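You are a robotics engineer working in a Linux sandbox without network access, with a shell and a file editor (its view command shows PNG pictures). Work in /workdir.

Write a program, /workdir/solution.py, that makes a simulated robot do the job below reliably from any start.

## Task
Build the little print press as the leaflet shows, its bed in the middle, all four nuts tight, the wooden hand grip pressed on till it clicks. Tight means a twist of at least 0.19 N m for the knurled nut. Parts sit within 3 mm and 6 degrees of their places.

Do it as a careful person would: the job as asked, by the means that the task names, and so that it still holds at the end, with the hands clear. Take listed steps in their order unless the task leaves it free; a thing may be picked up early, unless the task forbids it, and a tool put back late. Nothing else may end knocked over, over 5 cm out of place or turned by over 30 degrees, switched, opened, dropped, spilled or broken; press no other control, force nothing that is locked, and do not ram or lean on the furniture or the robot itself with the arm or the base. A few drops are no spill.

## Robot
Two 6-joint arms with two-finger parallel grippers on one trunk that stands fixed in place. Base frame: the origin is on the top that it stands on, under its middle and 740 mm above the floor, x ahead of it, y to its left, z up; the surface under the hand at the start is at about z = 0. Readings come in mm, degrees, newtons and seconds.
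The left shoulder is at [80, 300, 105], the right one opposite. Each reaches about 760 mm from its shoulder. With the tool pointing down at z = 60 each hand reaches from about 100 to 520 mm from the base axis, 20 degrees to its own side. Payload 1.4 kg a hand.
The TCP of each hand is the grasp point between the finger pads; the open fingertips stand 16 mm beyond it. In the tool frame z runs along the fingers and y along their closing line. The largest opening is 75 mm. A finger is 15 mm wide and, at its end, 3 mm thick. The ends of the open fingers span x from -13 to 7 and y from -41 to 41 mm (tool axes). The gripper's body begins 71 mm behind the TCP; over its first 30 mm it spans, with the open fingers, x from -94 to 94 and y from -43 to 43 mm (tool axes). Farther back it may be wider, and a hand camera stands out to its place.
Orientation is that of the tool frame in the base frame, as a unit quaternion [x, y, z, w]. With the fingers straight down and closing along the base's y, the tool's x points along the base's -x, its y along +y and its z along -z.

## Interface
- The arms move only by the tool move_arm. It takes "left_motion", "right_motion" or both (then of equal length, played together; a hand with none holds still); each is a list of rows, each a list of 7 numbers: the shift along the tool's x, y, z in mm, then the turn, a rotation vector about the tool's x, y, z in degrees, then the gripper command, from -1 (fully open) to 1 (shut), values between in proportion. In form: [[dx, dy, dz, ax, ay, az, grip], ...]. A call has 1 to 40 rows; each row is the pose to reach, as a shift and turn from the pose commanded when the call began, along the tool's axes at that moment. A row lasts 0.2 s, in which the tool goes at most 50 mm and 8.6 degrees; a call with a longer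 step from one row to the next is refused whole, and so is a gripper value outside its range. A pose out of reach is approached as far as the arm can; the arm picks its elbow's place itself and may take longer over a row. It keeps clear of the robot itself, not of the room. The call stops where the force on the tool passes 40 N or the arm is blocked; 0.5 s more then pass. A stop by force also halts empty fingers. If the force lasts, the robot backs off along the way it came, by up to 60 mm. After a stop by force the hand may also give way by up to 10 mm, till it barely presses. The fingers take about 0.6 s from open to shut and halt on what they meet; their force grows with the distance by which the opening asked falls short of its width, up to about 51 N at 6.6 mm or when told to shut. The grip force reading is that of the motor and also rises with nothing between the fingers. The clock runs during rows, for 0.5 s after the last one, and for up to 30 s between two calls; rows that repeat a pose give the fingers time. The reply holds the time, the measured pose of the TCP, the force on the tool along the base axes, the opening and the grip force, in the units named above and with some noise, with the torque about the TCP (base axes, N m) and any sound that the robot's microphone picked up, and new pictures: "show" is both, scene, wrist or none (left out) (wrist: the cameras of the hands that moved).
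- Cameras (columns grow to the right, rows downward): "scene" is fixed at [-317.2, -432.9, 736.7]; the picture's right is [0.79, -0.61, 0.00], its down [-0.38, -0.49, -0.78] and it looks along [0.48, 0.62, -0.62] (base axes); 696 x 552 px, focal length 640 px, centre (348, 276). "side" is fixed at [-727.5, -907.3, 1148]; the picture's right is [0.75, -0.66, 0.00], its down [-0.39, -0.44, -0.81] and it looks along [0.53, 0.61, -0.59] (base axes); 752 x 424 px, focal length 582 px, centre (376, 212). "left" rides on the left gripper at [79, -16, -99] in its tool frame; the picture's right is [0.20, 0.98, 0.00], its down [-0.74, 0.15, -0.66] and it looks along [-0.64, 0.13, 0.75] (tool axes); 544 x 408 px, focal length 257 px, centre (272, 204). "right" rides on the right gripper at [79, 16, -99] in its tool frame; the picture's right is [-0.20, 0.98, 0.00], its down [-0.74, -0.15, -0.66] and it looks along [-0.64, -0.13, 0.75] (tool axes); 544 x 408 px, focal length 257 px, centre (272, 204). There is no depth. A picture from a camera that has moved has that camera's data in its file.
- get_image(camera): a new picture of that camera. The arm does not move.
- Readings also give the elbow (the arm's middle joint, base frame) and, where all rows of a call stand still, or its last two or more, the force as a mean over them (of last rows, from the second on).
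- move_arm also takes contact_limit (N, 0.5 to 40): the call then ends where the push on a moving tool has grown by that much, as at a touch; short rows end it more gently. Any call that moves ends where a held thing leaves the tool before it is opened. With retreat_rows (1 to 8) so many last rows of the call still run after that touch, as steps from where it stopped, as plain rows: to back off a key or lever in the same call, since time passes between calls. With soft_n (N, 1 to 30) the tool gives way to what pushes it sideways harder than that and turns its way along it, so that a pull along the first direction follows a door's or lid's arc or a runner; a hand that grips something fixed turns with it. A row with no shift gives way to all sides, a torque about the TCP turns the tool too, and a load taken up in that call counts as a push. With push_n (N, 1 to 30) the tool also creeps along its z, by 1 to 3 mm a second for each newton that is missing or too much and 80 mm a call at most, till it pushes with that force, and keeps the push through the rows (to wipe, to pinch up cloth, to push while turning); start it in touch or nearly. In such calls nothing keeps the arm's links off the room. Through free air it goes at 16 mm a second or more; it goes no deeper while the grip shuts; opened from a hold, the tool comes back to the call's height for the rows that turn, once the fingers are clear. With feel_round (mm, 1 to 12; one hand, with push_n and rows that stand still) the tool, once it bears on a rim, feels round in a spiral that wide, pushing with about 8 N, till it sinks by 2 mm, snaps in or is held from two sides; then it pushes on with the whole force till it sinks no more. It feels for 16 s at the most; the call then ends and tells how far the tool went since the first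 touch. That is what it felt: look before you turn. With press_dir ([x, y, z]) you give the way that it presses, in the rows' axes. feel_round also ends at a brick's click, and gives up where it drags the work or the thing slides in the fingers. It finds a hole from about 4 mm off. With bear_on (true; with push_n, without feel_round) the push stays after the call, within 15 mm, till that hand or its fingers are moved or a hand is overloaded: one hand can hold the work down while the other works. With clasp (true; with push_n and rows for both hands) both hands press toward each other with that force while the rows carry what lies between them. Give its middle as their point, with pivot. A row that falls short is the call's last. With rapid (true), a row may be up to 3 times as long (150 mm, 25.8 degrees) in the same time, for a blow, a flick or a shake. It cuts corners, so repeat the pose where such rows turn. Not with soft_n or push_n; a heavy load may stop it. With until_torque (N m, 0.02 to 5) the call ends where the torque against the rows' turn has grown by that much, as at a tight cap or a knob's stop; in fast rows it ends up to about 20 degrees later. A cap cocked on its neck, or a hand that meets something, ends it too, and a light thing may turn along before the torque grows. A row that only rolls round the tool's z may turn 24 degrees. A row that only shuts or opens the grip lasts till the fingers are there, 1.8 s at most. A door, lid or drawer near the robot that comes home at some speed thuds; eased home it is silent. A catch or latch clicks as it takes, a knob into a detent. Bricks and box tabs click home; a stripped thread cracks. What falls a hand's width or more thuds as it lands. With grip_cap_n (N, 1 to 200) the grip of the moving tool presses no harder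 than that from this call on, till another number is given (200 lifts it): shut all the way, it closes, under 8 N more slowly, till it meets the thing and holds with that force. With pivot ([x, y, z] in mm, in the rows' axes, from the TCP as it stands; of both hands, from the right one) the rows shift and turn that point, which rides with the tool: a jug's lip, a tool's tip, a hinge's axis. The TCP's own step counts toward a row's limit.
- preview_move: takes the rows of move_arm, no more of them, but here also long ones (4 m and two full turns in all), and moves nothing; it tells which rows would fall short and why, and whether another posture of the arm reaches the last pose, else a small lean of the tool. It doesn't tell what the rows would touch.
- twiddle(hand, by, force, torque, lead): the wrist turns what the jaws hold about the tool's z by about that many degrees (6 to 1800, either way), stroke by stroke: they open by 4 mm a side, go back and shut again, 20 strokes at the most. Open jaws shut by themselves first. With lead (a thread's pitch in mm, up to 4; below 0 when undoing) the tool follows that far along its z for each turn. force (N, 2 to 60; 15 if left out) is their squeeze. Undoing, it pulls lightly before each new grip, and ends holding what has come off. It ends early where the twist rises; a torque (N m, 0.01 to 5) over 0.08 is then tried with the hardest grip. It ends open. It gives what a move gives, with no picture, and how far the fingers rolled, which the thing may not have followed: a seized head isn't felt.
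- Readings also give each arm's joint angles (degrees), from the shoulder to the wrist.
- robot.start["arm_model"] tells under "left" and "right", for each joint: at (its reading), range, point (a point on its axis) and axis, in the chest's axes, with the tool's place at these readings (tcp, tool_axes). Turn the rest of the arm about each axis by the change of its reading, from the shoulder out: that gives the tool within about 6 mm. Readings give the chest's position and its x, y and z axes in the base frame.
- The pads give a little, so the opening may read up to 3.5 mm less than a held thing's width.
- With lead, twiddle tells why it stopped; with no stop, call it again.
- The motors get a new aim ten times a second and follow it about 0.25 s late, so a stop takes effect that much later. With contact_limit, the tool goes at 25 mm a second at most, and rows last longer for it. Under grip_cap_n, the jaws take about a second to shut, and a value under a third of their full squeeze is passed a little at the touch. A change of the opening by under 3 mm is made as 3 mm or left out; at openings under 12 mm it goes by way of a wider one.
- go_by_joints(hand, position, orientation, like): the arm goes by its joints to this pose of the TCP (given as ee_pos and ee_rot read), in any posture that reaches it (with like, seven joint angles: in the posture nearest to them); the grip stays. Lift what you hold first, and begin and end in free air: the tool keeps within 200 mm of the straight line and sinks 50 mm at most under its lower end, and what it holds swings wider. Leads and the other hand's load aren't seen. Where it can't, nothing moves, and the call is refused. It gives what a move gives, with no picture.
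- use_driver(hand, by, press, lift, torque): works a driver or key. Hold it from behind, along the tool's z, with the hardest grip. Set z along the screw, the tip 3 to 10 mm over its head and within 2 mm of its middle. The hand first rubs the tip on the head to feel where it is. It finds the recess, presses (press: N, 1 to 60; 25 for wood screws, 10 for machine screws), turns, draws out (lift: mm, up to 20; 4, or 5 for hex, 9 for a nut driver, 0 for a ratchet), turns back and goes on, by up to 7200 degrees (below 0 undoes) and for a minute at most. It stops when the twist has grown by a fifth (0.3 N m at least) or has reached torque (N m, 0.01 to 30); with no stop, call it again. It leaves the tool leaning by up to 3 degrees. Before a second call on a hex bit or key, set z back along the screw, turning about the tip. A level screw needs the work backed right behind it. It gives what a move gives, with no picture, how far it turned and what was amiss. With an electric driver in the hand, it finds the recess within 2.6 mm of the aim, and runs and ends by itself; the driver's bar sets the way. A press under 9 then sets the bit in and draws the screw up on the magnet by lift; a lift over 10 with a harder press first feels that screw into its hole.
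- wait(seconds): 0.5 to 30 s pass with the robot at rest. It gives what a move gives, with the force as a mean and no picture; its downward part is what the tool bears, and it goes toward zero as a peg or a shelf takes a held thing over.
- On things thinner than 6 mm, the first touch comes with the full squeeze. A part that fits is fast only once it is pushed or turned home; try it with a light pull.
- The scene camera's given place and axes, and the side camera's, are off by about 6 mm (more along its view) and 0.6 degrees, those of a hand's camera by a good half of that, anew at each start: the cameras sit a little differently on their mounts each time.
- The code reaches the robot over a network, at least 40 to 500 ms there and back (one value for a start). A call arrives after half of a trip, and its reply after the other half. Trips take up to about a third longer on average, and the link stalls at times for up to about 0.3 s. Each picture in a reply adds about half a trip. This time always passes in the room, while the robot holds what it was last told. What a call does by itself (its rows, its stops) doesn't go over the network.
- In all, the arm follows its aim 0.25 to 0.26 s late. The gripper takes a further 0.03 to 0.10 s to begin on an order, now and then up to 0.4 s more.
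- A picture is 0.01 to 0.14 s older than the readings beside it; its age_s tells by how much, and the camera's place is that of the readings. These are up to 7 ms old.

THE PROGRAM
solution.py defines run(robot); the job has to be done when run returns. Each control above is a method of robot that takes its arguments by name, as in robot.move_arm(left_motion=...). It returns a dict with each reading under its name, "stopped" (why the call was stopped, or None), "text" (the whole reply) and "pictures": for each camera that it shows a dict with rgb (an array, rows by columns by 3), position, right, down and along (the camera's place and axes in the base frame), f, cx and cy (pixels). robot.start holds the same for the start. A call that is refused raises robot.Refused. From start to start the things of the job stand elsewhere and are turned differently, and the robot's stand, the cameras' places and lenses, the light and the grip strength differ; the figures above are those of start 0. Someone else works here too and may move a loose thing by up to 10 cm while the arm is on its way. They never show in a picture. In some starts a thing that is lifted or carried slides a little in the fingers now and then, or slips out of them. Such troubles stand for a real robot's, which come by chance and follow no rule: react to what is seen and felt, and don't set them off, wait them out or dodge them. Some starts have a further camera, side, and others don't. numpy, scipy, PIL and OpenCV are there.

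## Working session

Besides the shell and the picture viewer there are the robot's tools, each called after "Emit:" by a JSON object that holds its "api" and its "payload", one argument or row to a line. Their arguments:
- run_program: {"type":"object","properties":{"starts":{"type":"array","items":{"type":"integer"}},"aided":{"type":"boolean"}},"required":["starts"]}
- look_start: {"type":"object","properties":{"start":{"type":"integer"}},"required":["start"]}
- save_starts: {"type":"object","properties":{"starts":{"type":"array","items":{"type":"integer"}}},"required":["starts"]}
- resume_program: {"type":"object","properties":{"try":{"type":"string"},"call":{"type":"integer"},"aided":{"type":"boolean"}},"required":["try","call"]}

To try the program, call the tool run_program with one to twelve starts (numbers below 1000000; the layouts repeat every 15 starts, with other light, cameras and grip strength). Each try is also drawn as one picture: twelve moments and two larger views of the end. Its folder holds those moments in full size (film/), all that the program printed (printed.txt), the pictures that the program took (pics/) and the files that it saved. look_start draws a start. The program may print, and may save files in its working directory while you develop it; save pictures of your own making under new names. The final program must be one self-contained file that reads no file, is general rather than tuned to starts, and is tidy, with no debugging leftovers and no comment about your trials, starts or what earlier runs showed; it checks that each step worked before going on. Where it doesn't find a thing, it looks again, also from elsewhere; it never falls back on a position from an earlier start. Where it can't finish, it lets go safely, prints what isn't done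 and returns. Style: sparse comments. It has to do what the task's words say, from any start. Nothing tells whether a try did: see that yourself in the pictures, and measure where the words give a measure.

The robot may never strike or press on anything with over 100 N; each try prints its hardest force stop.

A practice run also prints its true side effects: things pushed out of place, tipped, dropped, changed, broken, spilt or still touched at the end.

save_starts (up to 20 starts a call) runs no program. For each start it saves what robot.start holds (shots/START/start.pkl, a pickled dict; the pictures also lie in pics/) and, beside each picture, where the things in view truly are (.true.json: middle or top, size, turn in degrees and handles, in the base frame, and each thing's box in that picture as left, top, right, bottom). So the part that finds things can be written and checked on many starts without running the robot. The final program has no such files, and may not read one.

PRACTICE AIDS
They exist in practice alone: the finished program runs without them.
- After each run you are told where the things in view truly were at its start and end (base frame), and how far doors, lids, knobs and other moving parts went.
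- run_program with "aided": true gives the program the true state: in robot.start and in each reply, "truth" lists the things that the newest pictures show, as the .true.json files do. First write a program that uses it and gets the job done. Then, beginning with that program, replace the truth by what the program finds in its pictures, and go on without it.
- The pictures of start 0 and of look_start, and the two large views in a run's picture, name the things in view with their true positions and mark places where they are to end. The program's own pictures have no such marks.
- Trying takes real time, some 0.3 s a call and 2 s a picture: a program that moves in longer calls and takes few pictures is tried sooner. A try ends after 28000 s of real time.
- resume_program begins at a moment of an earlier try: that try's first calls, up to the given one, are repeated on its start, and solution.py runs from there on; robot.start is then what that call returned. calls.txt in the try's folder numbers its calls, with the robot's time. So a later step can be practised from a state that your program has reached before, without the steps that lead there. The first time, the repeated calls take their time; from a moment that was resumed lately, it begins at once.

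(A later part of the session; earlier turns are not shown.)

```bash
cd /workdir; cat src/d_body.py src/e_arm.py
```

```text
# ---------------------------------------------------------------- the arms' build

LINKS = ((20, 0, 0), (0, 0, 264), (245, 0, 60), (74, 0, 0), (0, 0, 0), (166.3, 0, -44))
JOINT_AXES = (2, 1, 1, 1, 2, 0)
LOW, HIGH = np.array([-173, -88, -88, -88, -88, -118]), np.array([148, 118, 85, 88, 88, 118])
OPEN = 75.0
# The four middle joints with the hand drawn up, and drawn in.
TUCKS = ((-8, -8, 75, 0), (-42, 26, 80, 0))
# A finger's cross-sections: z, front x, back x, thickness.
FINGER = np.array([(16, 7.5, -5, 3), (2, 7.5, -17.3, 5), (-7, 7.5, -23.3, 6.5), (-31, 8, -41, 15.2),
                   (-53, 9, -67, 25), (-63, 10, -90, 25)])
# Balls round the arm: the joint that carries each, its centre and its radius.
LINK_BALLS = ((1, (0, 0, 190), 38), (2, (0, 0, 0), 50), (2, (55, 0, 55), 48), (2, (120, 0, 60), 38), (2, (185, 0, 60), 38),
              (3, (0, 0, 0), 46), (3, (40, 0, 40), 36), (3, (74, 0, 55), 38), (3, (74, 0, 0), 38))


def frames(foot, q):
    """The frame of each joint, and last that of the tool."""
    m, out = shift(*foot), []
    for axis, angle, link in zip(JOINT_AXES, q, LINKS):
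        m = m @ turn(axis, angle)
        out.append(m)
        m = m @ shift(*link)
    return out + [m @ turn(1, 90)]


def joints(foot, tool):
    """The joint angles for tool poses; a pose out of reach gets a stretched elbow."""
    wrist = tool[..., :3, :] @ (-44, 0, -166.3, 1) - foot
    swing = np.arctan2(wrist[..., 1], wrist[..., 0])
    c, s = np.cos(swing)[..., None], np.sin(swing)[..., None]
    ahead, aside = c * tool[..., 0, :] + s * tool[..., 1, :], c * tool[..., 1, :] - s * tool[..., 0, :]
    pitch = np.arctan2(-tool[..., 2, 2], ahead[..., 2])
    out = np.hypot(wrist[..., 0], wrist[..., 1]) - 20 - 74 * np.cos(pitch)
    up, fore = wrist[..., 2] + 74 * np.sin(pitch), np.hypot(245, 60)
    bend = np.arccos(np.clip((out ** 2 + up ** 2 - 264 ** 2 - fore ** 2) / (2 * 264 * fore), -1, 1))
    shoulder = np.arctan2(out, up) - np.arctan2(fore * np.sin(bend), 264 + fore * np.cos(bend))
    elbow = bend - np.arctan2(245, 60)
    return np.degrees(np.stack([swing, shoulder, elbow, pitch - shoulder - elbow, np.arcsin(np.clip(aside[..., 2], -1, 1)),
                                np.arctan2(aside[..., 0], aside[..., 1])], -1))


def leeway(foot, q):
    """Degrees left to the nearest joint limit, or to a nearly stretched elbow."""
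    q = q * (np.sign(foot[1]), 1, 1, 1, 1, 1)
    return np.minimum(np.minimum(q - LOW, HIGH - q).min(-1), (q[..., 2] + 56) / 2)


def jacobian(chain):
    """The tool's motion in its own axes for a degree of each joint."""
    back = inv(chain[-1])
    return np.radians(np.transpose([adjoint(back @ m)[:, 3 + axis] for m, axis in zip(chain, JOINT_AXES)]))


def gravity_load(chain):
    """Rough torque of the arm's weight on the shoulder, elbow and first two wrist joints (N m)."""
    at = [m[:3, 3] for m in chain]
    masses = (((at[1] + at[2]) / 2, 10), ((at[2] + at[3]) / 2, 10), (at[4], 7), (carry(chain[6], (-35, 0, -90)), 8))
    return np.array([np.cross(sum((p - at[j]) * weight for p, weight in masses[j - 1:]), -UP) @ chain[j][:3, JOINT_AXES[j]]
                     for j in range(1, 5)]) / 1000


def finger_points():
    points = []
    for z in np.linspace(16, -63, 18):
        front, back, thick = (np.interp(-z, -FINGER[:, 0], FINGER[:, i]) for i in (1, 2, 3))
        points += [(x, y, z, 0) for x in np.linspace(back, front, int((front - back) / 5) + 2) for y in (0, thick)]
        points += [(x, y, z, 0) for y in np.linspace(0, thick, int(thick / 5) + 2)[1:-1] for x in (back, front)]
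    return np.array(points)


FINGER_POINTS = finger_points()
PALM = np.array([(x, y, z, 6) for x in np.linspace(-87, 4, 12) for y in np.linspace(-44, 44, 12) for z in (-69, -82)
                 if z == -69 or abs(y) == 44 or x in (-87, 4)])


def housing_balls(sign):
    """The gripper's motor, the camera and its stick."""
    return np.array([(-44, 0, -105, 36), (-44, 0, -140, 36), (5, -8 * sign, -125, 16), (30, -11 * sign, -120, 14),
                     (55, -14 * sign, -115, 14), (85, -17 * sign, -107, 25)], float)


def hand_balls(sign, gap):
    finger = FINGER_POINTS + (0, gap / 2, 0, 0)
    return np.vstack([finger, finger * (1, -1, 1, 1), PALM, housing_balls(sign)])


def hand_shape(sign, gap):
    shape = Shape().solid((-41.5, 0, -75.5), (51.5, 50, 12.5))
    for side, z in itertools.product((1, -1), (-60, -52, -44, -36, -28, -20, -12, -4, 4, 12)):
        front, back, thick = (np.interp(2 - z, -FINGER[:, 0], FINGER[:, i]) for i in (1, 2, 3))
        shape.solid(((front + back) / 2, side * (gap + thick) / 2, z), ((front - back) / 2, thick / 2, 4))
    for *centre, radius in housing_balls(sign):
        shape.solid(centre, (radius,) * 3, 2)
    return shape


def link_balls(chain):
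    return np.array([(*carry(chain[j], centre), radius) for j, centre, radius in LINK_BALLS])


def placed(m, balls):
    return np.c_[carry(m, balls[:, :3]), balls[:, 3]]


def finger_outline():
    """The open fingers' outline as the hand camera sees it."""
    shape = Shape().solid((0, 0, -80), (30, 40, 1))
    for side in (1, -1):
        inner = [(x, side * OPEN / 2, z) for x, z in ((7, 16), (-4.8, 16), (-17.3, 2), (-23.3, -7), (-37.3, -27))]
        outer = [(7, side * (OPEN / 2 + y), z) for y, z in ((0, 16), (2.55, 16), (6.35, -7), (15.1, -31))]
        for corners in (inner, outer):
            for p, q in zip(corners, corners[1:]):
                shape.line(p, q, 1.4)
    return shape


FINGERS = Kind("fingers", finger_outline())


def trunk_shape(feet):
    shape = Shape().solid((0, 0, 30), (58, 58, 30), 2).solid((-10, 0, 400), (42, 42, 400), 2)
    for x, y, z in feet:
        shape.solid((x, y, 32), (42, 42, 32), 2).solid((x + 8, y, z), (52, 52, 45), 2).solid((x, y, 2), (40, 102, 2))
    return shape


class Room:
    """What one arm has to keep clear of."""

    FAR = 36.0

    def __init__(self, arm, obstacles, left_edge):
        self.arm, self.left_edge = arm, left_edge
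        self.obstacles = [(shape, inv(at)) for shape, at in obstacles]
        boxes = np.array([carry(at, shape.corners()) for shape, at in obstacles])
        self.lows, self.highs = boxes.min(1), boxes.max(1)

    def gap_to(self, balls):
        points, radii = balls[:, :3], balls[:, 3]
        low, high = points - (radii + self.FAR)[:, None], points + (radii + self.FAR)[:, None]
        least = self.FAR
        for i in np.flatnonzero(((self.lows < high.max(0)) & (self.highs > low.min(0))).all(1)):
            near = ((high > self.lows[i]) & (low < self.highs[i])).all(1)
            if near.any():
                shape, back = self.obstacles[i]
                least = min(least, (shape.distance(carry(back, points[near])) - radii[near]).min())
        return least

    def clearance(self, q, hand):
        chain = frames(self.arm.foot, q)
        hand, links = placed(chain[-1], hand), link_balls(chain)
        both = np.vstack([hand, links])
        own = carry(inv(chain[1]), hand[:, :3])
        own[:, 2] -= np.clip(own[:, 2], 0, 264)
        own = (np.linalg.norm(own, axis=1) - hand[:, 3]).min() - 40
        # The gap to its own upper arm is known well, so it needs less to spare.
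        return min((both[:, 2] - both[:, 3]).min(), self.left_edge - (both[:, 1] + both[:, 3]).max(),
                   own + 3 * max(0, own - 3), self.gap_to(hand), self.gap_to(links))

    def route(self, start, goal, hand):
        """Joint angles to pass on a clear way from start to goal, or None."""
        foot = self.arm.foot
        ends = [(frames(foot, q)[-1][:3, 3], self.clearance(q, hand) - 1.5) for q in (start, goal)]

        def clear(a, b, margin=10):
            length, t = np.radians(np.abs(b - a)) @ (480, 450, 400, 260, 190, 110) + 1, 0.0
            while t < 1:
                q = a + t * (b - a)
                tcp = frames(foot, q)[-1][:3, 3]
                spare = self.clearance(q, hand) - min(margin, *(c + 0.2 * np.linalg.norm(tcp - p) for p, c in ends))
                if spare < 0:
                    return False
                t += (spare + 9) / length
            return True

        def tucked(q, share, tuck):
            return q + share * (np.r_[q[0], tuck, q[5]] - q)

        def allowed(q):
            return leeway(foot, q) >= min(4, leeway(foot, start), leeway(foot, goal))

        shares = sorted(itertools.product((0, 0.2, 0.45, 0.7, 1), repeat=2), key=sum)
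        for margin, tuck, (a, b) in itertools.product((16, 10), TUCKS, shares):
            stops = [start, tucked(start, a, tuck), tucked(goal, b, tuck), goal]
            if all(map(allowed, stops)) and all(clear(p, q, margin) for p, q in zip(stops, stops[1:]) if np.any(p != q)):
                return stops
        # Else grow a tree of ways from each end till the two meet.
        trees = [[start]], [[goal]]
        for step in range(700):
            near, far = trees[step % 2], trees[1 - step % 2]
            way = near[RNG.integers(len(near))]
            if RNG.random() < 0.4:
                q = joints(foot, shift(*RNG.normal((0, 0, 40), 22)) @ frames(foot, way[-1])[-1])
            else:
                q = tucked(way[-1], RNG.random() / 2, TUCKS[RNG.integers(2)]) + RNG.normal(0, (14, 10, 10, 8, 12, 22)) * RNG.random()
            if allowed(q) and clear(way[-1], q):
                near.append(way + [q])
                rest = min(far, key=lambda other: np.abs(other[-1] - q).max() + RNG.uniform(0, 30))
                if clear(q, rest[-1]):
                    stops = near[-1] + rest[::-1]
                    return stops[::-1] if step % 2 else stops
        return None


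# ---------------------------------------------------------------- moving an arm

class Trouble(Exception):
    """A step did not work out."""


# What is unknown of an arm: joint offsets, give under weight, passing errors (degrees), the camera's seat.
ARM_DOUBT = np.r_[np.full(6, 2.2), 0.2, 0.25, 0.8, 0.8, np.full(6, 0.25), 2, 2, 4, np.radians([0.22, 0.22, 0.22])]
PASSING = slice(10, 16)


class Arm:
    """One arm. Poses are true ones unless called read: the errors between them are learnt from pictures."""

    def __init__(self, robot, side, errors):
        self.robot, self.side, self.errors = robot, side, errors
        self.sign = 1 if side == "left" else -1
        self.foot = np.add(robot.start["chest position"], (60, 300 * self.sign, 0))
        self.take(robot.start)
        self.sent, self.opening, self.load, self.last_seen = self.read, OPEN, None, self.read_q
        self.heard = ""
        self.seat = inv(self.read) @ View(robot.start["pictures"][side]).camera

    def take(self, reply):
        def reading(name):
            return reply[f"{self.side}_{name}"]
        self.read = pose(Rotation.from_quat(reading("ee_rot")).as_matrix(), reading("ee_pos"))
        self.read_q, self.gap = joints(self.foot, self.read), reading("finger_gap")
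        self.force, self.moment = np.array(reading("force")), np.array(reading("moment"))

    def error_terms(self, q):
        return np.c_[np.eye(6), np.eye(6)[:, 1:5] * gravity_load(frames(self.foot, q)), np.eye(6)]

    @property
    def q(self):
        return self.read_q + self.error_terms(self.read_q) @ self.errors[:16]

    @property
    def at(self):
        return frames(self.foot, self.q)[-1]

    @property
    def mount(self):
        return self.seat @ exp6(self.errors[16:])

    def leeway(self, tools):
        return leeway(self.foot, joints(self.foot, tools) - (self.q - self.read_q))

    def as_read(self, q):
        read = q
        for _ in range(2):
            read = q - self.error_terms(read) @ self.errors[:16]
        return frames(self.foot, read)[-1]

    def hand(self, gap=None):
        balls = hand_balls(self.sign, self.gap if gap is None else gap)
        return np.vstack([balls, placed(self.load.local, self.load.kind.hull)]) if self.load else balls

    def body(self, q, gap=None):
        """The links and the hand as obstacles for the other arm."""
        chain, links = frames(self.foot, q), Shape()
        upper = placed(chain[1], np.array([(0, 0, 65, 42), (0, 0, 130, 38)]))
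        for *centre, radius in np.vstack([upper, link_balls(chain)]):
            links.solid(centre, (radius,) * 3, 2)
        return [(links, np.eye(4)), (hand_shape(self.sign, self.gap if gap is None else gap), chain[-1])]

    def play(self, reads, mm=45.0, degrees=8.0, free=True, **options):
        """Go through these read poses. Tells whether the arm got to the end without a stop."""
        path = []
        for read in reads:
            path += between(path[-1] if path else self.sent, read, mm, degrees)
        while path:
            chunk, path = path[:40], path[40:]
            moves = [log6(inv(self.sent) @ read) for read in chunk]
            rows = [np.r_[x[:3], np.degrees(x[3:]), 1 - 2 * self.opening / OPEN].tolist() for x in moves]
            try:
                reply = self.robot.move_arm(**{f"{self.side}_motion": rows}, **options)
            except self.robot.Refused as refusal:
                raise Trouble(f"a move was refused: {refusal}") from None
            self.take(reply)
            self.heard += " ".join(line for line in reply["text"].splitlines() if line.startswith("heard"))
            if reply["stopped"] or "out of reach" in reply["text"]:
                note("  stop", self.side, reply["stopped"], self.force, [t for t in reply["text"].split("\n") if "reach" in t])  #D
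                self.sent = self.read
                return False
            self.sent = chunk[-1]
        if free:
            # Part of what the arm fell short by will last: allow for it in the next move.
            short = log6(inv(self.sent) @ self.read)
            self.sent = self.sent @ exp6(short * np.repeat((np.clip(np.linalg.norm(short[:3]) / 3, 0.45, 0.9), 0.45), 3))
        return True

    def line(self, tool, mm=12.0, degrees=4.0, **options):
        steps = between(self.at, tool, 25, 10)
        return self.play([self.as_read(joints(self.foot, step)) for step in steps], mm, degrees, **options)

    def follow(self, stops, pace=1.0):
        """Go through these joint angles, easing in and out of each."""
        reads = []
        for a, b in zip(stops, stops[1:]):
            if np.any(a != b):
                mm, degrees = apart(frames(self.foot, a)[-1], frames(self.foot, b)[-1])
                n = int(max(mm / 27, degrees / 5.5, np.abs(b - a).max() / 6) / pace) + 2
                reads += [self.as_read(a + (b - a) * (3 - 2 * t) * t * t) for t in np.arange(1, n + 1) / n]
        return self.play(reads)

    def settle(self, tool, tolerance, way=UP, points=((0, 0, 16),), tries=5):
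        """Nudge the arm till these points of the tool lie true, above all across the given way."""
        for _ in range(tries + 1):
            off = carry(self.at, points) - carry(tool, points)
            miss = np.linalg.norm(off - 0.6 * np.outer(off @ way, way), axis=1).max()
            if miss < tolerance or _ == tries:
                return miss
            self.line(tool)

    def fingers(self, opening, **options):
        self.opening = opening
        self.play([self.sent] * 2, free=False, **options)

    def holds(self, kind):
        return -5 < self.gap - kind.width < 4

    def check_hold(self):
        if self.load and not (self.holds(self.load.kind) if self.load.sure else self.gap > 3):
            raise Trouble(f"the {self.load.kind.name} has slipped")

    def rest(self):
        self.take(self.robot.wait(seconds=0.5))

    def picture(self):
        self.rest()
        view = View(self.robot.get_image(camera=self.side)["pictures"][self.side])
        view.camera = self.at @ self.mount
        return view

    def mask(self, view):
        """Rule out the hand's own parts in its picture."""
        fingers = [[(x, side * (self.gap / 2 + y), z) for z, front, rear, thick in pair for x in (front, rear) for y in (0, thick + 1)]
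                   for side in (1, -1) for pair in zip(FINGER, FINGER[1:])]
        view.cover(view.free, fingers + [list(itertools.product((10, -93), (-52, 52), (-60.5, -90)))], self.at, 3)
```

```bash
cd /workdir; cat src/g_plan.py
```

```text
# ---------------------------------------------------------------- choosing grips and views

STANDOFF, LIFT, PLAY, CLAMP = 70.0, 36.0, 7.0, 58.0


def way_in(kind, seat):
    """The direction (base axes) from which a part comes to its seat, and from how far."""
    if kind is WHEEL:
        return seat[:3, 0], kind.entry + 22
    return UP, POST_TOP + 17 - seat[2, 3] - kind.shape.bounds()[0][2]


class Reach:
    """The ways in which an arm can hold a part at one place; moves are the steps to and from it."""

    def __init__(self, arm, kind, at, room, moves, opening, grips, turns, margin):
        self.arm, self.kind, self.at, self.room, self.opening = arm, kind, at, room, opening
        self.turns, self.margin, self.hands = turns, 0.3 if grips else margin, [hand_balls(arm.sign, opening)] * len(moves)
        tools = at @ np.array([m for m, _ in turns]) @ np.array(grips or [grip for _, grip in kind.grips])[:, None]
        self.paths = np.stack([before @ tools @ after for before, after in moves], 2)
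        spare = arm.leeway(self.paths).min(2)
        self.costs = np.where(spare > 2.3 * self.margin, np.maximum(0, 12 - spare) / 5 + [cost for _, cost in turns], np.inf)
        self.bounds, self.checked = self.costs.min(1), {}

    def cost(self, g, t):
        if (g, t) not in self.checked:
            least = np.inf if np.isfinite(self.costs[g, t]) else 0
            for q, hand in zip(joints(self.arm.foot, self.paths[g, t]), self.hands):
                if least > self.margin:
                    least = min(least, self.room.clearance(q, hand))
            self.checked[g, t] = self.costs[g, t] + max(0, 6 - least) / 2.5 if least > self.margin else np.inf
        return self.checked[g, t]

    def possible(self):
        return any(np.isfinite(self.best(g)[0]) for g in np.flatnonzero(np.isfinite(self.bounds)))

    def best(self, g):
        """The cost of grip g here, and the part's turn that goes with it."""
        best = np.inf, None
        for t in np.argsort(self.costs[g]):
            if self.costs[g, t] < best[0] and self.cost(g, t) < best[0]:
                best = self.cost(g, t), self.turns[t][0]
        self.bounds[g] = best[0]
        return best


def on_table(arm, kind, at, room, grips=None, pinch=0):
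    """In a pinch the hand may lean, so that the part tilts as it is gripped (1), or come less open (2)."""
    same, turns = np.eye(4), kind.turns
    if pinch == 1 and not kind.rolls:
        turns = [(m @ turn(0, lean), cost + abs(lean) / 5) for m, cost in turns for lean in (0, 10, -10, 20, -20)]
    moves = [(same, shift(z=-d)) for d in (0, 18, 42, STANDOFF)] + [(shift(z=d), same) for d in (LIFT / 2, LIFT)]
    opening = min(OPEN, kind.width + 2 * (PLAY, PLAY + 2, PLAY / 2)[pinch])
    reach = Reach(arm, kind, at, room, moves, opening, grips, turns, 0.6 if pinch else 1.3)
    reach.pinch, reach.seat, reach.hands[3] = pinch, None, hand_balls(arm.sign, OPEN)
    return reach


def on_press(arm, kind, base, seat, room, grips=None, pinch=0):
    way, rise = way_in(kind, seat)
    moves = [(shift(*(base.at[:3, :3] @ way * d)), np.eye(4)) for d in np.linspace(0, rise, int(rise / 22) + 2)]
    reach = Reach(arm, kind, base.at @ seat, room, moves, kind.width + 7, grips, kind.turns, 0.6 if pinch else 1.3)
    reach.seat = seat
    return reach


Move = collections.namedtuple("Move", "cost grip source take goal put")


def best_move(pairs, limit=np.inf):
    """The cheapest way from a source to a goal, among these pairs of reaches."""
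    best = None
    options = [(kind_cost + a.bounds[g] + b.bounds[g], i, g) for i, (a, b) in enumerate(pairs)
               for g, (kind_cost, _) in enumerate(a.kind.grips)]
    for bound, i, g in sorted(options):
        if bound >= limit:
            break
        (source, goal), (cost, grip) = pairs[i], pairs[i][0].kind.grips[g]
        put_cost, put = goal.best(g)
        if cost + put_cost + source.bounds[g] < limit:
            take_cost, take = source.best(g)
            if cost + put_cost + take_cost < limit:
                limit = cost + put_cost + take_cost
                best = Move(limit, grip, source, take, goal, put)
    return best


def free_places(scene, thing):
    """Poses on bare table, the roomiest ones near the middle first."""
    kind, room = thing.kind, scene.room(scene.arms[0], [thing], parked=True)
    middle = np.array([260, np.clip((scene.base.at[1, 3] + thing.at[1, 3]) / 4, -120, 120)])
    spots = sorted(itertools.product(range(100, 460, 30), range(-420, 421, 30)), key=lambda p: np.linalg.norm(p - middle))
    for x, y in spots:
        for yaw in (0,) if kind is NUT else RNG.permutation(np.arange(0, 360, 30))[:5]:
            at = flat(x, y, kind.rise, yaw)
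            if room.gap_to(placed(at, kind.hull[::3])) > 18 and room.gap_to(np.array([(x, y, 10, 20.0)])) > 10:
                yield at


def plan(scene, things, seats, pinch):
    """The next move for one of these things: to a seat if possible, else to a place that leads on to one."""
    kind = things[0].kind
    goals = {arm: [on_press(arm, kind, scene.base, seat, scene.room(arm, things, parked=True), pinch=pinch) for seat in seats]
             for arm in scene.arms}
    rooms = {(arm, thing): scene.room(arm, [thing], parked=True) for arm in scene.arms for thing in things}
    sources = {key: on_table(key[0], kind, key[1].at, room, pinch=pinch) for key, room in rooms.items()}
    for (arm, thing), source in sources.items():
        source.thing = thing
    best = best_move([(source, goal) for source in sources.values() for goal in goals[source.arm]])
    limit = best.cost - 3 if best else np.inf
    givers = {key for key, source in sources.items() if source.possible()}
    takers = {arm: [goal for goal in goals[arm] if goal.possible()] for arm in scene.arms}
    for thing in things:
        arms = [arm for arm in scene.arms if (arm, thing) in givers]
        for count, at in enumerate(free_places(scene, thing) if arms and any(takers.values()) else ()):
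            if limit < 1.5 or count > (30 if best else 120):
                break
            there = [on_table(arm, kind, at, rooms[arm, thing]) for arm in scene.arms if arm in arms or takers[arm]]
            onward = best_move([(reach, goal) for reach in there for goal in takers[reach.arm]], limit)
            first = onward and best_move([(sources[r.arm, thing], r) for r in there if r.arm in arms], limit - onward.cost)
            if first:
                best, limit = first, first.cost + onward.cost - 0.3
    return best


Handover = collections.namedtuple("Handover", "cost move tool grip")


def plan_handover(scene, thing, pinch):
    """How one hand can take a fallen part and hold it out, so that the other gets it the right way up."""
    kind, family, options = thing.kind, thing.kind.family, []
    tools = np.tile(np.eye(4), (20000, 1, 1))
    tools[:, :3, :3] = Rotation.from_quat(RNG.normal(size=(len(tools), 4))).as_matrix()
    tools[:, :3, 3] = RNG.uniform((140, -170, 70), (420, 170, 210), (len(tools), 3))
    odds = tools[:, 2, 3] / 80 + 2 * (np.linalg.norm(tools[:, :2, 3] - scene.base.at[:2, 3], axis=1) < 140)
    grips = [(cost + odd, m, grip) for cost, grip in family.grips[:60] for m, odd in family.turns]
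    grips = [grips[i] for i in RNG.permutation(len(grips))[:110]]
    for giver in scene.arms:
        taker, source = scene.other(giver), on_table(giver, kind, thing.at, scene.room(giver, [thing], parked=True), pinch=pinch)
        source.thing = thing
        spare = np.minimum(giver.leeway(tools), giver.leeway(tools @ shift(z=-45)))
        poses, spare, own_odds = tools[spare > 8], spare[spare > 8], odds[spare > 8]
        hands = [(hand_shape(giver.sign, kind.width + a), hand_balls(taker.sign, family.width + b)) for a, b in ((0, 2 * PLAY), (12, 0))]
        takes = [(cost + source.best(g)[0], g) for g, (cost, _) in enumerate(kind.grips) if np.isfinite(source.bounds[g])]
        for take_cost, g in [take for take in sorted(takes) if np.isfinite(take[0])][:14]:
            move = Move(take_cost, kind.grips[g][1], source, source.best(g)[1], None, None)
            for cost, m, grip in grips:
                link = inv(move.grip) @ kind.frame @ m @ grip
                steps = [(hands[0], link), (hands[1], link), (hands[0], link @ shift(z=-20)), (hands[1], shift(z=20) @ link)]
                gap = min((shape.distance(carry(at, balls[:, :3])) - balls[:, 3]).min() for (shape, balls), at in steps)
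                if gap > 3:
                    both = np.min([spare] + [taker.leeway(poses @ link @ shift(z=-d)) for d in (0, STANDOFF)], 0)
                    costs = np.where(both > 8, take_cost + cost + own_odds + np.maximum(0, 20 - both) / 5 + max(0, 9 - gap) / 2, np.inf)
                    options += [(costs[i], move, poses[i], link, m) for i in np.argsort(costs)[:4] if np.isfinite(costs[i])]
    for cost, move, tool, link, m in sorted(options, key=lambda option: option[0])[:300]:
        giver = move.source.arm
        taker, q = scene.other(giver), joints(giver.foot, tool)
        room, hand = scene.room(taker, [thing], other_q=q), taker.hand(OPEN)
        load = np.vstack([giver.hand(kind.width), placed(inv(move.grip), kind.hull)])
        if scene.room(giver, [thing], parked=True).clearance(q, load) > 14 \
                and room.clearance(joints(taker.foot, tool @ link @ shift(z=-STANDOFF)), hand) > 10 \
                and room.clearance(joints(taker.foot, tool @ link), taker.hand(family.width)) > 2.5:
            return Handover(cost, move, tool, (m, inv(kind.frame @ m) @ move.grip @ link))
    return None


def axle_sides(scene):
    """The seats of the brass roller that leave its long axle where the hand grip can best be put on."""
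    costs, real = [], scene.things
    for brass, wheel in zip(BRASS.seats, WHEEL.seats):
        scene.things = [thing for thing in real if thing.kind.family not in (BRASS, YOKE, NUT, WHEEL)]
        for kind, seat in [(BRASS, brass)] + [(kind, seat) for kind in (YOKE, NUT) for seat in kind.seats]:
            scene.things.append(Thing(kind, seat, scene.base))
        reaches = [on_press(arm, WHEEL, scene.base, wheel, scene.room(arm, parked=True), pinch=1) for arm in scene.arms]
        cost = min(reach.best(g)[0] + WHEEL.grips[g][0] for reach in reaches for g in range(len(WHEEL.grips)))
        scene.things.append(Thing(WHEEL, wheel, scene.base))
        costs.append(min(cost, 50) + min([option[0] for option in clamps(scene, wheel)] + [50]))
    scene.things = real
    note("axle sides", costs)  #D
    return [seat for seat, cost in zip(BRASS.seats, costs) if cost < min(costs) + 2]


def longest_stroke(scene, nut):
    """An arm and its tool poses, from the nut's centre, for the longest clockwise turn of a nut on its post."""
    options, centre = [], shift(*nut.at[:3, 3])
    for arm in scene.arms:
        room, hand = scene.room(arm, [nut], parked=True), hand_balls(arm.sign, NUT.width + 14)
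        bearing = np.degrees(np.arctan2(*(centre[:3, 3] - arm.foot)[1::-1]))
        for cost, grip in NUT.grips:
            tools = np.array([turn(2, bearing + yaw) @ grip for yaw in range(110, -111, -10)])
            spare = np.minimum(*(arm.leeway(centre @ shift(z=z) @ tools) for z in (-8, 10)))
            good = [s > 4 and room.clearance(joints(arm.foot, centre @ shift(z=-5) @ tool), hand) > 1.5 for s, tool in zip(spare, tools)]
            runs, count = ndimage.label(good)
            for run in range(1, count + 1):
                steps = np.flatnonzero(runs == run)
                extra = max(0, len(steps) - 17) // 2
                steps = steps[extra:len(steps) - extra]
                options.append((len(steps) - 1.5 * cost + (apart(arm.at, centre)[0] < 100), arm, tools[steps]))
    _, arm, tools = max(options, key=lambda option: option[0], default=(0, None, ()))
    if len(tools) < 3:
        raise Trouble("no way to turn the nut")
    return arm, tools


def clamps(scene, seat):
    """Arms and tool poses, from the wheel's seat, that have the yoke and the wheel between the fingers."""
    options, frame = [], scene.base.at @ seat
    for arm in scene.arms:
        room, hand = scene.room(arm, parked=True), hand_balls(arm.sign, CLAMP)
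        for side, pitch, lean, depth in itertools.product((1, -1), range(-15, 61, 15), (0, 8, 16), (6, 10, 14, 17)):
            attitude = turn(1, lean) @ pointing(90 * side, pitch)
            tip = carry(pointing(90 * side, pitch), (-1, 0, -depth)) + (13, 0, 0)
            tool = shift(*(tip - carry(attitude, (1, 20 * np.sign(attitude[0, 1]), 16)))) @ attitude
            path = [frame @ tool @ shift(z=-d) for d in (0, 15, 40)]
            if arm.leeway(np.array(path)).min() > 4:
                spare = min(room.clearance(q, hand) for q in joints(arm.foot, np.array(path)))
                if spare > 1:
                    options.append((depth / 4 + lean / 8 + max(0, 3 - spare) + abs(pitch - 10) / 40, arm, tool))
    return sorted(options, key=lambda option: option[0])


class Survey:
    """Chooses postures that show the parts of the table that have not been seen lately."""

    def __init__(self, scene):
        self.scene = scene
        cells = np.array([(x, y, 8.0) for x in range(-90, 700, 25) for y in range(-900, 901, 25)])
        self.cells = cells[within_reach(scene.arms, cells) & (scene.trunk[0].distance(cells) > 12)]
        self.wanted, self.postures, self.clear = np.ones(len(self.cells)), {}, {}
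        for arm in scene.arms:
            qs = RNG.uniform((-105, -45, -25, 40, -60, -108), (105, 25, 65, 82, 60, 108), (3500, 6))
            tools = np.array([frames(arm.foot, q)[-1] for q in qs])
            keep = (tools[:, 2, 3] > 150) & (tools[:, 2, 3] < 280) & (tools[:, 2, 2] < -0.65) & (arm.leeway(tools) > 5)
            self.postures[arm] = qs[keep], tools[keep] @ arm.mount
            view = View(scene.robot.start["pictures"][arm.side])
            view.camera = arm.at @ arm.mount
            arm.mask(view)
            self.clear[arm] = view, cv2.erode(view.free, np.ones((55, 55)), borderValue=0)

    def shown(self, arm, cameras):
        """For each camera pose, which cells lie near enough, well clear of the fingers and not behind the robot."""
        view, clear = self.clear[arm]
        eyes = np.float32(cameras[:, None, :3, 3])
        points = (np.float32(self.cells) - eyes) @ np.float32(cameras[:, :3, :3])
        return (lookup(clear, view.project(points), cv2.INTER_NEAREST) > 0) & ((points ** 2).sum(2) < 325 ** 2)

    def next_view(self):
        scene = self.scene

        def around(point, radius):
            return np.exp(-(np.linalg.norm(self.cells - point, axis=1) / radius) ** 2)

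        missing = scene.missing()
        weights = around(np.median([t.at[:3, 3] for t in scene.things if t.sure] or [(280, 0, 0)], 0), 430)
        weights += 15 * np.max([around(spot, 35) for kind, spot in scene.hints if kind in missing] + [0 * weights], 0)
        for thing in scene.things:
            if not thing.sure or thing.evidence <= 0.8:
                weights += 15 * around(thing.at[:3, 3], 35) + 2 * around(thing.at[:3, 3], 110) * (not thing.sure)
        for shape, at in scene.leaflet.obstacles():
            weights *= shape.distance(carry(inv(at), self.cells)) > 0
        options = []
        for arm in scene.arms:
            qs, cameras = self.postures[arm]
            scores = self.shown(arm, cameras) @ (weights * self.wanted) * RNG.uniform(0.9, 1, len(qs))
            scores /= 1 + np.abs(qs - arm.q).max(1) / 400
            options += [(scores[i], arm, qs[i]) for i in np.argsort(-scores)[:150]]
        rooms = {arm: scene.room(arm, parked=True) for arm in scene.arms}
        for _, arm, q in sorted(options, key=lambda option: -option[0]):
            if rooms[arm].clearance(q, arm.hand(OPEN)) > 18:
                return arm, q
        return None

    def mark(self, arm, view):
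        shown = self.shown(arm, view.camera[None])[0]
        clear = view.shows(carry(inv(view.camera), self.cells))
        self.wanted[shown] *= np.where(clear[shown], 0.12, 0.4)

    def start_over(self):
        self.wanted[:], self.scene.hints = 1, []
```

```bash
cd /workdir; sed -n 1,300p src/h_job.py
```

```text
# ---------------------------------------------------------------- the job

class Job:
    def __init__(self, robot):
        self.robot, self.scene = robot, Scene(robot)
        self.survey = Survey(self.scene)
        self.seats = {kind: list(kind.seats) for kind in PARTS}

    # -- getting about

    def travel(self, arm, goal):
        """Take the arm to these joint angles on a clear way, with the other arm parked."""
        self.park(self.scene.other(arm))
        self.drive(arm, goal)

    def park(self, arm):
        if np.abs(arm.q - park_joints(arm)).max() > 8:
            self.drive(arm, park_joints(arm))

    def drive(self, arm, goal, skip=()):
        for _ in range(3):
            stops = self.scene.room(arm, skip).route(arm.q, goal, arm.hand(max(arm.gap, arm.opening)))
            if stops is None:
                raise Trouble("no clear way for the arm")
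            arrived = arm.follow(stops)
            arm.check_hold()
            if arrived:
                return
            arm.line(shift(z=15) @ arm.at)
        raise Trouble("the arm was stopped on its way")

    # -- looking

    def start(self):
        scene = self.scene
        for name, picture in self.robot.start["pictures"].items():
            if name not in ("left", "right"):
                scene.glance(picture)
        for arm in scene.arms:
            calibrated = scene.calibrate(arm)
            arm.follow([arm.q, park_joints(arm)])
            if not calibrated:
                scene.calibrate(arm)
        self.overlook()
        self.explore(lambda: not scene.missing(), 20)

    def overlook(self):
        self.scene.glance(self.robot.get_image(camera="scene")["pictures"]["scene"])

    def explore(self, enough, limit):
        scene = self.scene
        for _ in range(limit):
            choice = None if enough() else self.survey.next_view()
            if choice is None:
                break
            arm, q = choice
            arm.opening = OPEN
            self.travel(arm, q)
            view = scene.look(arm)
            scene.leaflet.vote(view, view.free > 0)
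            scene.scan(arm, view, scene.things)
            self.survey.mark(arm, view)

    def find_base(self, arm, view):
        scene = self.scene
        if not scene.measure(arm, view, scene.base, lying_doubt(BASE, 0.3, 0.15), lying_doubt(BASE, 8, 4), least=0.45):
            scene.base.sure = False
            scene.search(arm, view)
            self.survey.start_over()
            raise Trouble("the base is not where it was")

    def follow(self, arm, view, kind, *slides):
        """Measure the bed or the brass roller, which have play on the press."""
        thing = self.scene.of(kind)[0]
        found = self.scene.measure(arm, view, thing, *(spread((mm, 0.5, 0.3), (0.2, 0.2, 0.4)) for mm in slides), least=0.6)
        thing.local = flat(*thing.local[:2, 3], thing.seat[2, 3], heading(thing.local))
        return found

    def sight(self, arm, base=True):
        """Measure the held thing, and the base with it."""
        scene, thing = self.scene, arm.load
        view = scene.look(arm)
        arm.check_hold()
        if base:
            self.find_base(arm, view)
            if thing.kind in BEARERS:
                self.follow(arm, view, BEARERS[thing.kind], 0.7)
        if not scene.measure(arm, view, thing, *(held_doubt(thing, mm) for mm in (1, 4, 12)), least=0.5):
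            thing.sure = False
            raise Trouble(f"the {thing.kind.name} cannot be made out in the hand")

    def target(self, kind, seat):
        """A seat as it truly is: it goes with the part that bears it."""
        if kind not in BEARERS:
            return seat
        bearer = self.scene.of(BEARERS[kind])[0]
        return bearer.local @ inv(bearer.seat) @ seat

    def offset(self, thing, seat):
        """How far a part's ends are from their places at most, as last seen."""
        ends = [(side * thing.kind.span, 0, 0) for side in (1, -1)]
        return np.abs(carry(inv(self.scene.base.at @ self.target(thing.kind, seat)) @ thing.at, ends) - ends).max(0)

    # -- picking up and putting down

    def pick(self, move):
        """Take the thing as planned. Tells False where it has to be planned anew."""
        scene, source = self.scene, move.source
        arm, thing, kind, planned = source.arm, source.thing, source.kind, source.at @ move.take
        arm.opening = OPEN
        self.travel(arm, joints(arm.foot, planned @ move.grip @ shift(z=-STANDOFF)))
        view = scene.look(arm)
        if kind.family in scene.fallen and thing.nearest > 230 and not thing.parent:
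            # From afar, the ways in which it may lie are hard to tell apart.
            thing.sure, thing.nearest = False, 0
            scene.search(arm, view)
            if thing not in scene.things:
                scene.things[-1].nearest = 0
                return False
        thing.sure = scene.measure(arm, view, thing, spread(2, 2) if thing.parent else lying_doubt(kind, 4, 4))
        scene.scan(arm, view, [t for t in scene.things if t is not thing and apart(t.at, planned)[0] < 110 + t.kind.size / 2])
        if not thing.sure or apart(thing.at, planned)[0] > 15:
            self.survey.start_over()
            return False
        reach = on_table(arm, kind, thing.at, scene.room(arm, [thing]), [move.grip], source.pinch)
        turns = [apart(thing.at @ m, planned)[1] for m, _ in reach.turns]
        if min(turns) > 15 or not np.isfinite(reach.cost(0, np.argmin(turns))):
            return False
        at = thing.at @ reach.turns[np.argmin(turns)][0]
        self.grasp(arm, kind, at @ move.grip, reach.opening)
        lift = LIFT if thing.parent is None else POST_TOP + 17 + kind.rise - at[2, 3]
        held = inv(arm.at) @ at
        thing.local, thing.parent, arm.load = shift(held[0, 3], 0, held[2, 3]) @ pose(move.grip[:3, :3].T), arm, thing
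        arm.line(shift(z=lift) @ arm.at, 8)
        arm.check_hold()
        return True

    def grasp(self, arm, kind, tool, opening):
        """From the standoff, close the fingers on a part."""
        arm.opening = opening
        arm.line(tool @ shift(z=-30))
        arm.settle(tool @ shift(z=-30), 1.5, tool[:3, 2], tries=2)
        if not arm.line(tool, 8, contact_limit=8):
            short = -(inv(tool) @ arm.at)[2, 3]
            if short > 7:
                arm.line(tool @ shift(z=-STANDOFF))
                raise Trouble(f"the fingers met something on the way to the {kind.name}")
            tool = tool @ shift(z=-short - 1.5)
        arm.settle(tool, 0.8, tool[:3, 0], tries=2)
        arm.fingers(0)
        note("GRIP", kind.name, "gap", arm.gap, "off", log6(inv(tool) @ arm.at)[:3])  #D
        if not arm.holds(kind):
            arm.fingers(opening)
            arm.line(tool @ shift(z=-STANDOFF))
            raise Trouble(f"the fingers missed the {kind.name}")

    def let_go(self, arm, parent, local):
        thing, arm.load = arm.load, None
        thing.parent, thing.local = parent, local
        arm.fingers(min(OPEN, thing.kind.width + 7))

    def put_down(self, arm, at):
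        thing = arm.load
        self.travel(arm, joints(arm.foot, shift(z=LIFT) @ at @ inv(thing.local)))
        if thing.sure:
            self.sight(arm, base=False)
        tool = at @ inv(thing.local)
        if thing.sure:
            arm.line(shift(z=8) @ tool)
            arm.settle(shift(z=8) @ tool, 2, tries=1)
        arm.line(shift(z=-4) @ tool, 2, contact_limit=4, free=False)
        thing.sure &= arm.holds(thing.kind)
        self.let_go(arm, None, flat(*thing.at[:2, 3], at[2, 3], heading(thing.at)))
        thing.eye = None
        arm.fingers(min(OPEN, thing.kind.width + 2 * PLAY))
        arm.line(arm.at @ shift(z=-STANDOFF))

    def lay_down(self, arm):
        """Put the held thing on the table, wherever this grip allows."""
        thing, room = arm.load, self.scene.room(arm, parked=True)
        for count, at in enumerate(itertools.islice(free_places(self.scene, thing), 900)):
            cost, put = on_table(arm, thing.kind, at, room, [inv(thing.local)]).best(0)
            if cost < 1 + count / 50:
                return self.put_down(arm, at @ put)
        raise Trouble(f"no place to put the {thing.kind.name} down")

    def empty(self, arm):
        """After trouble: lay down what the hand still holds, or note that it fell."""
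        thing = arm.load
        for _ in range(2):
            if arm.load and arm.gap > 3:
                thing.sure &= arm.holds(thing.kind)
                try:
                    self.lay_down(arm)
                except Trouble as trouble:
                    print(f"Trouble: {trouble}.")
        if arm.load:
            if arm.gap > 3:
                arm.line(shift(z=-thing.at[2, 3]) @ arm.at, 4, contact_limit=5, free=False)
            self.let_go(arm, None, flat(*thing.at[:2, 3], thing.kind.rise, heading(thing.at)))
            thing.sure, thing.eye = False, None
            arm.line(arm.at @ shift(z=-25))
        if not thing.sure:
            self.scene.fallen.add(thing.kind.family)
            self.survey.start_over()
            self.overlook()

    def turn_over(self, handover):
        """Pass a fallen part to the other hand, which puts it down the right way up."""
        scene, giver, thing = self.scene, handover.move.source.arm, handover.move.source.thing
        taker, kind, (m, grip) = scene.other(giver), thing.kind, handover.grip
        if not self.pick(handover.move):
            return
        self.travel(giver, joints(giver.foot, handover.tool))
        self.sight(giver, base=False)
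        taker.opening = OPEN
        self.drive(taker, joints(taker.foot, thing.at @ kind.frame @ m @ grip @ shift(z=-STANDOFF)))
        view = scene.look(taker)
        giver.rest()
        giver.check_hold()
        if not scene.measure(taker, view, thing, held_doubt(thing, 1.5), least=0.45):
            raise Trouble(f"the {kind.name} cannot be made out in the other hand")
        at = thing.at @ kind.frame @ m
        self.grasp(taker, kind.family, at @ grip, min(OPEN, kind.family.width + 2 * PLAY))
        held = inv(taker.at) @ at
        thing.kind, thing.parent, taker.load, giver.load = kind.family, taker, thing, None
        thing.local, thing.nearest = shift(held[0, 3], 0, held[2, 3]) @ pose(grip[:3, :3].T), 0
        giver.fingers(min(OPEN, kind.width + 12))
        giver.line(giver.at @ shift(z=-45))
        self.lay_down(taker)

    # -- fitting

    def insert(self, arm, seat):
        """Bring the held part onto its guides and along them, till it is nearly on its seat."""
        base, thing, kind = self.scene.base, arm.load, arm.load.kind
        way, rise = way_in(kind, seat)
        goal, slack = STOPS.get(kind, (0.0, np.clip(kind.entry / 2.5, 2.5, 8)))

        def tool(distance, nudge=np.eye(4)):
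            return base.at @ shift(*(way * distance)) @ self.target(kind, seat) @ nudge @ inv(thing.local)

        def distance():
            return (inv(base.at) @ thing.at - self.target(kind, seat))[:3, 3] @ way

        def fits():
            reach = on_press(arm, kind, base, seat, self.scene.room(arm), [inv(thing.local)])
            reach.margin = -2
            return np.isfinite(reach.cost(0, 0))

        self.travel(arm, joints(arm.foot, tool(rise)))
        self.sight(arm)
        if rise > kind.entry + 25:
            arm.settle(tool(rise), 2, tries=2)
        # One camera judges least well along its line of sight: later tries go mostly that way.
        for attempt, u in enumerate((0, 0, 1, -1, 2, -2, 0, 1.4, -1.4, 3, -3, 0.7, -0.7)):
            if not fits():
                raise Trouble(f"the {kind.name} has slid in the fingers")
            v, yaw = RNG.uniform(-1, 1, 2) * min(1.5, 0.2 * attempt)
            nudge = shift(0, v, u) if kind is WHEEL else flat(u, v, 0, yaw)
            arm.line(tool(kind.entry + 5), 8)
            self.sight(arm)
            ends = carry(thing.local, [(side * kind.span, 0, 0) for side in (1, -1)])
            miss = arm.settle(tool(kind.entry + 2.5, nudge), 0.65, base.at[:3, :3] @ way, ends)
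            first = max(goal - 1.5, kind.entry - 7)
            arm.line(tool(first, nudge), 2, contact_limit=5, free=False)
            note("peck", kind.name, "miss", miss, "dist", distance(), "aim", first, arm.force)  #D
            arm.check_hold()
            if distance() < max(first + 3, 2.6):
                for _ in range(3):
                    if distance() > goal + 8:
                        arm.line(tool(goal + 5), 5, contact_limit=8, free=False)
                if goal - 0.5 < distance() < goal + 8:
                    arm.line(tool(goal - 1.5), 2, contact_limit=4, free=False)
                self.sight(arm)
                note("down", kind.name, distance(), self.offset(thing, seat), arm.force)  #D
                # A part that is well within its guides slides the last bit by itself.
                limits = np.where(np.abs(way) > 0.5, slack, 2.5 if kind.entry < 10 or kind.rolls and kind is not WHEEL else 6)
                if np.all(self.offset(thing, shift(*(way * goal)) @ seat) < limits):
                    return
        raise Trouble(f"the {kind.name} does not go onto its guides")

    def deliver(self, arm, seat, put):
        """Put the held part on its guides and let go."""
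        scene, thing, kind = self.scene, arm.load, arm.load.kind
        way, rise = way_in(kind, seat)
        try:
            self.insert(arm, seat @ put)
        except Trouble as trouble:
            away = (inv(scene.base.at) @ thing.at - seat)[:3, 3]
            if np.linalg.norm(away - way * (away @ way)) > 12 or away @ way > rise + 10:
                raise
            if arm.gap > 3:
                arm.line(shift(*scene.base.at[:3, :3] @ way * (rise - away @ way)) @ arm.at, 6)
                raise
            print(f"Trouble: {trouble}.")
            scene.fallen.add(kind)
        self.let_go(arm, scene.base, shift(*way * STOPS.get(kind, (0.0,))[0]) @ self.target(kind, seat))
```

```bash
cd /workdir; sed -n 300,560p src/h_job.py
```

```text
        self.let_go(arm, scene.base, shift(*way * STOPS.get(kind, (0.0,))[0]) @ self.target(kind, seat))
        thing.seat, thing.sure = seat, True
        arm.line(arm.at @ shift(z=-50) if kind is WHEEL else shift(z=rise - STOPS.get(kind, (0.0,))[0]) @ arm.at, 10)
        arm.fingers(OPEN if kind is not NUT else NUT.width + 12)
        if kind is NUT and kind not in scene.fallen:
            return
        view = scene.look(arm)
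        self.find_base(arm, view)
        if kind in BEARERS:
            self.follow(arm, view, BEARERS[kind], 0.7)
        thing.sure = scene.measure(arm, view, thing, spread(1.5, 1), spread(5, 5), least=0.5)
        note("inspect", kind.name, thing.sure, log6(inv(self.target(kind, seat)) @ thing.local)[:3], self.offset(thing, seat))  #D
        if not thing.sure:
            scene.fallen.add(kind)
            self.survey.start_over()

    def finish(self, thing):
        """Complete the step for a part that is on its guides. Tells False where it sits badly."""
        kind, seat, off = thing.kind, thing.seat, self.offset(thing, thing.seat)
        if kind is NUT:
            self.fasten(thing, seat)
        elif kind is WHEEL:
            self.clamp(thing, seat)
        elif np.any(off > (2.6, 2.6, 1.9 if kind is LINO else 3)):
            return False
        thing.local = flat(*thing.local[:2, 3], seat[2, 3], heading(thing.local)) if kind in (BED, BRASS) else self.target(kind, seat)
        thing.done = True
        if kind is BRASS:
            self.seats[WHEEL] = [other for other in WHEEL.seats if other[0, 0] * seat[0, 0] > 0]
        return True

    def fasten(self, nut, seat):
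        """Run a nut down with a light grip that slips when it seats, then tighten it."""
        scene, wide, squeeze = self.scene, NUT.width + 12, 1.6
        arm, tools = longest_stroke(scene, nut)
        angle = 10 * (len(tools) - 1)
        note("stroke", arm.side, angle, np.degrees(np.arccos(-tools[0][2, 2])))  #D

        def at(tool, z=0.0):
            return shift(*nut.at[:3, 3] + z * UP) @ tool

        def sweep(opening, poses, free):
            arm.opening = opening
            reads = [arm.as_read(joints(arm.foot, tool)) for tool in poses]
            arm.play([arm.sent] + reads[:-1:2] + reads[-1:], 45, 22, free, rapid=True)

        def height():
            view = scene.look(arm)
            self.find_base(arm, view)
            if not scene.measure(arm, view, nut, spread((0.1, 0.1, 2), 0.1), least=0.4):
                nut.sure = False
                raise Trouble("the nut is not on its post")
            return nut.local[2, 3] - seat[2, 3]

        arm.opening = wide
        self.travel(arm, joints(arm.foot, at(tools[0], 18)))
        left = height()
        arm.line(at(tools[0]))
        arm.settle(at(tools[0]), 1, tries=2)
        for _ in range(16):
            before, seated = left, left < 0.3
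            for _ in range(0 if seated else int(np.ceil(400 / angle))):
                sweep(NUT.width - squeeze, [at(tool, -1.2 * i / len(tools)) for i, tool in enumerate(tools)], False)
                seated = arm.moment[2] > 0.17
                note("S", arm.gap, arm.force, arm.moment)  #D
                nut.local = shift(z=-LEAD * angle / 360 * (not seated)) @ nut.local
                sweep(wide, [at(tool) for tool in tools[::-1]], True)
                if seated:
                    break
            left = height()
            note("left", left, seated)  #D
            if (seated or left < 0.3) and self.tighten(arm, at(tools[0]), nut, angle):
                arm.line(shift(z=25) @ arm.at)
                if height() > 2.5:
                    raise Trouble("a nut is stuck on its thread")
                return
            squeeze = min(4.0, squeeze + 0.5 * (before - left < 0.4))
        raise Trouble("a nut does not run down")

    def tighten(self, arm, tool, nut, limit):
        """Turn a nut in small steps with a full grip. Tells whether it came tight within the limit."""
        arm.settle(tool, 1, tries=2)
        idle = max(0.0, arm.moment[2])
        arm.fingers(0)
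        centre, start, angle, twists = shift(*carry(arm.read @ inv(arm.at), nut.at[:3, 3])), arm.sent, 0.0, [0.0]

        def tight():
            return sum(twists[-2:]) / 2 >= TIGHT or sum(twists[-6:]) / 6 >= 0.8 * TIGHT

        while angle < limit and not tight():
            angle += np.clip((TIGHT - twists[-1]) / 0.03, 2.5, 6 + len(twists))
            arm.play([centre @ turn(2, -angle) @ inv(centre) @ start], free=False)
            twists.append(arm.moment[2] - idle)
        note("T", idle, angle, np.array(twists))  #D
        # Let the wrist unwind before the fingers open.
        arm.play([centre @ turn(2, 2.5 - angle) @ inv(centre) @ start], free=False)
        arm.fingers(NUT.width + 12)
        if angle >= limit:
            arm.line(tool, 20, 8)
        return tight()

    def clamp(self, wheel, seat):
        """Squeeze the wheel home against the yoke, so that the loose base is not pushed."""
        scene = self.scene
        for _, arm, grip in clamps(scene, seat)[:4]:
            def tool(distance):
                return scene.base.at @ seat @ grip @ shift(z=-distance)

            arm.opening = CLAMP
            self.travel(arm, joints(arm.foot, tool(40)))
            self.find_base(arm, scene.look(arm))
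            arm.settle(tool(25), 1, tries=2)
            arm.line(tool(0), 4, contact_limit=6)
            arm.settle(tool(0), 0.8, tries=3)
            arm.heard = ""
            for force in (12, 30, 200):
                arm.fingers(0, grip_cap_n=force)
                note("squeeze", force, arm.gap)  #D
            arm.fingers(CLAMP)
            arm.line(tool(50))
            view = scene.look(arm)
            self.find_base(arm, view)
            seen = scene.measure(arm, view, wheel, spread((2, 0.3, 0.3), 1), least=0.4)
            left = (inv(seat) @ wheel.local)[0, 3]
            note("wheel", seen, left)  #D
            if "snap" in arm.heard or "click" in arm.heard:
                return
        raise Trouble("the hand grip does not click home")

    def centre_bed(self):
        """Check that the bed is in the middle, and slide it there by one end if it is not."""
        scene, bed = self.scene, self.scene.of(BED)[0]

        def astray():
            view = scene.look(arm)
            self.find_base(arm, view)
            if not self.follow(arm, view, BED, 2.5, 12):
                raise Trouble("the bed cannot be made out")
            scene.of(LINO)[0].local = self.target(LINO, LINO.seats[0])
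            note("BED", bed.local[1, 3], arm.force)  #D
            return bed.local[1, 3]

        for _ in range(5):
            reaches = [on_table(arm, BED_ENDS, bed.at, scene.room(arm, [bed], parked=True), pinch=2) for arm in scene.arms]
            move = best_move([(reach, reach) for reach in reaches])
            if move is None:
                raise Trouble("no way to the bed's ends")
            arm = move.source.arm
            arm.opening = OPEN
            self.travel(arm, joints(arm.foot, bed.at @ move.take @ move.grip @ shift(z=-STANDOFF)))
            off = astray()
            if abs(off) < 1.7:
                return
            self.grasp(arm, BED, bed.at @ move.take @ move.grip, move.source.opening)
            try:
                for _ in range(6):
                    if abs(off) > 0.7:
                        arm.play([shift(*-off * scene.base.at[:3, 1]) @ arm.sent], 2, free=False, contact_limit=8)
                        off = astray()
            finally:
                arm.fingers(move.source.opening)
                arm.line(arm.at @ shift(z=-STANDOFF))
        raise Trouble("the bed does not stay in the middle")

    # -- the order of things

    def advance(self, kind):
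        """Do the next thing that brings a part of this kind nearer to its seat."""
        scene = self.scene

        def waiting():
            return [thing for thing in scene.of(kind) if thing.sure and not thing.done]

        self.explore(lambda: waiting() and scene.base and scene.base.sure, 12)
        if not (waiting() and scene.base and scene.base.sure):
            scene.fallen.add(kind)
            self.survey.start_over()
            raise Trouble(f"no {BASE.name if waiting() else kind.name} found")
        placed = [thing for thing in waiting() if thing.parent]
        if placed and self.finish(placed[0]):
            return
        if kind is BRASS and len(self.seats[kind]) > 1 and not placed:
            self.seats[kind] = axle_sides(scene)
        seats = [seat for seat in self.seats[kind] if not any(thing.done and thing.seat is seat for thing in scene.of(kind))]
        upright = placed or [thing for thing in waiting() if thing.kind is kind]
        for pinch in range(3):
            move = upright and plan(scene, upright, seats, pinch)
            if move:
                arm = move.source.arm
                note("PLAN", kind.name, arm.side, "cost", move.cost, "from", move.source.at[:3, 3], "to", move.goal.at[:3, 3], "grip", move.grip[:3, 3], np.degrees(np.arccos(-move.grip[2, 2])) * np.sign(-move.grip[2, 0]), move.goal.seat is not None, pinch)  #D
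                if self.pick(move):
                    if move.goal.seat is None:
                        self.put_down(arm, move.goal.at @ move.put)
                    else:
                        self.deliver(arm, move.goal.seat, move.put)
                return
            for thing in waiting():
                handover = thing.kind is not kind and plan_handover(scene, thing, pinch)
                if handover:
                    note("PLAN handover", kind.name, handover.cost, handover.tool[:3, 3], pinch)  #D
                    return self.turn_over(handover)
        for thing in upright:
            thing.sure = False
        self.survey.start_over()
        raise Trouble(f"no way to take the {kind.name} to its place")

    def persist(self, step, enough, troubles):
        """Repeat a step till it is done, clearing up after each trouble."""
        for _ in range(5 * troubles):
            if enough():
                return True
            note_state(self)  #D
            try:
                step()
            except Trouble as trouble:
                print(f"Trouble: {trouble}.")
                note("TROUBLE", trouble)  #D
                for arm in self.scene.arms:
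                    if arm.load:
                        self.empty(arm)
                troubles -= 1
                if not troubles:
                    break
        return enough()

    def build(self):
        """Follow the leaflet. Returns what is not done."""
        for step, kind in enumerate(PARTS):
            # The nuts are gone over a second time, since one may ease as its neighbour is tightened.
            for _ in range(2 if kind is NUT else 1):
                for thing in self.scene.of(kind):
                    thing.done = False
                if not self.persist(lambda: self.advance(kind), lambda: sum(t.done for t in self.scene.of(kind)) == kind.count, 7 + 2 * kind.count):
                    return [kind.name for kind in PARTS[step:]]
        for _ in range(3):
            try:
                self.centre_bed()
                return []
            except Trouble as trouble:
                print(f"Trouble: {trouble}.")
        return ["bed in the middle"]


def run(robot):
    job = Job(robot)
    left = [kind.name for kind in PARTS]
    try:
        job.start()
        left = job.build()
        for arm in job.scene.arms:
            job.park(arm)
    except Trouble as trouble:
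        print(f"Trouble: {trouble}.")
    print("Not done: " + ", ".join(left) if left else "The press is built.")
```

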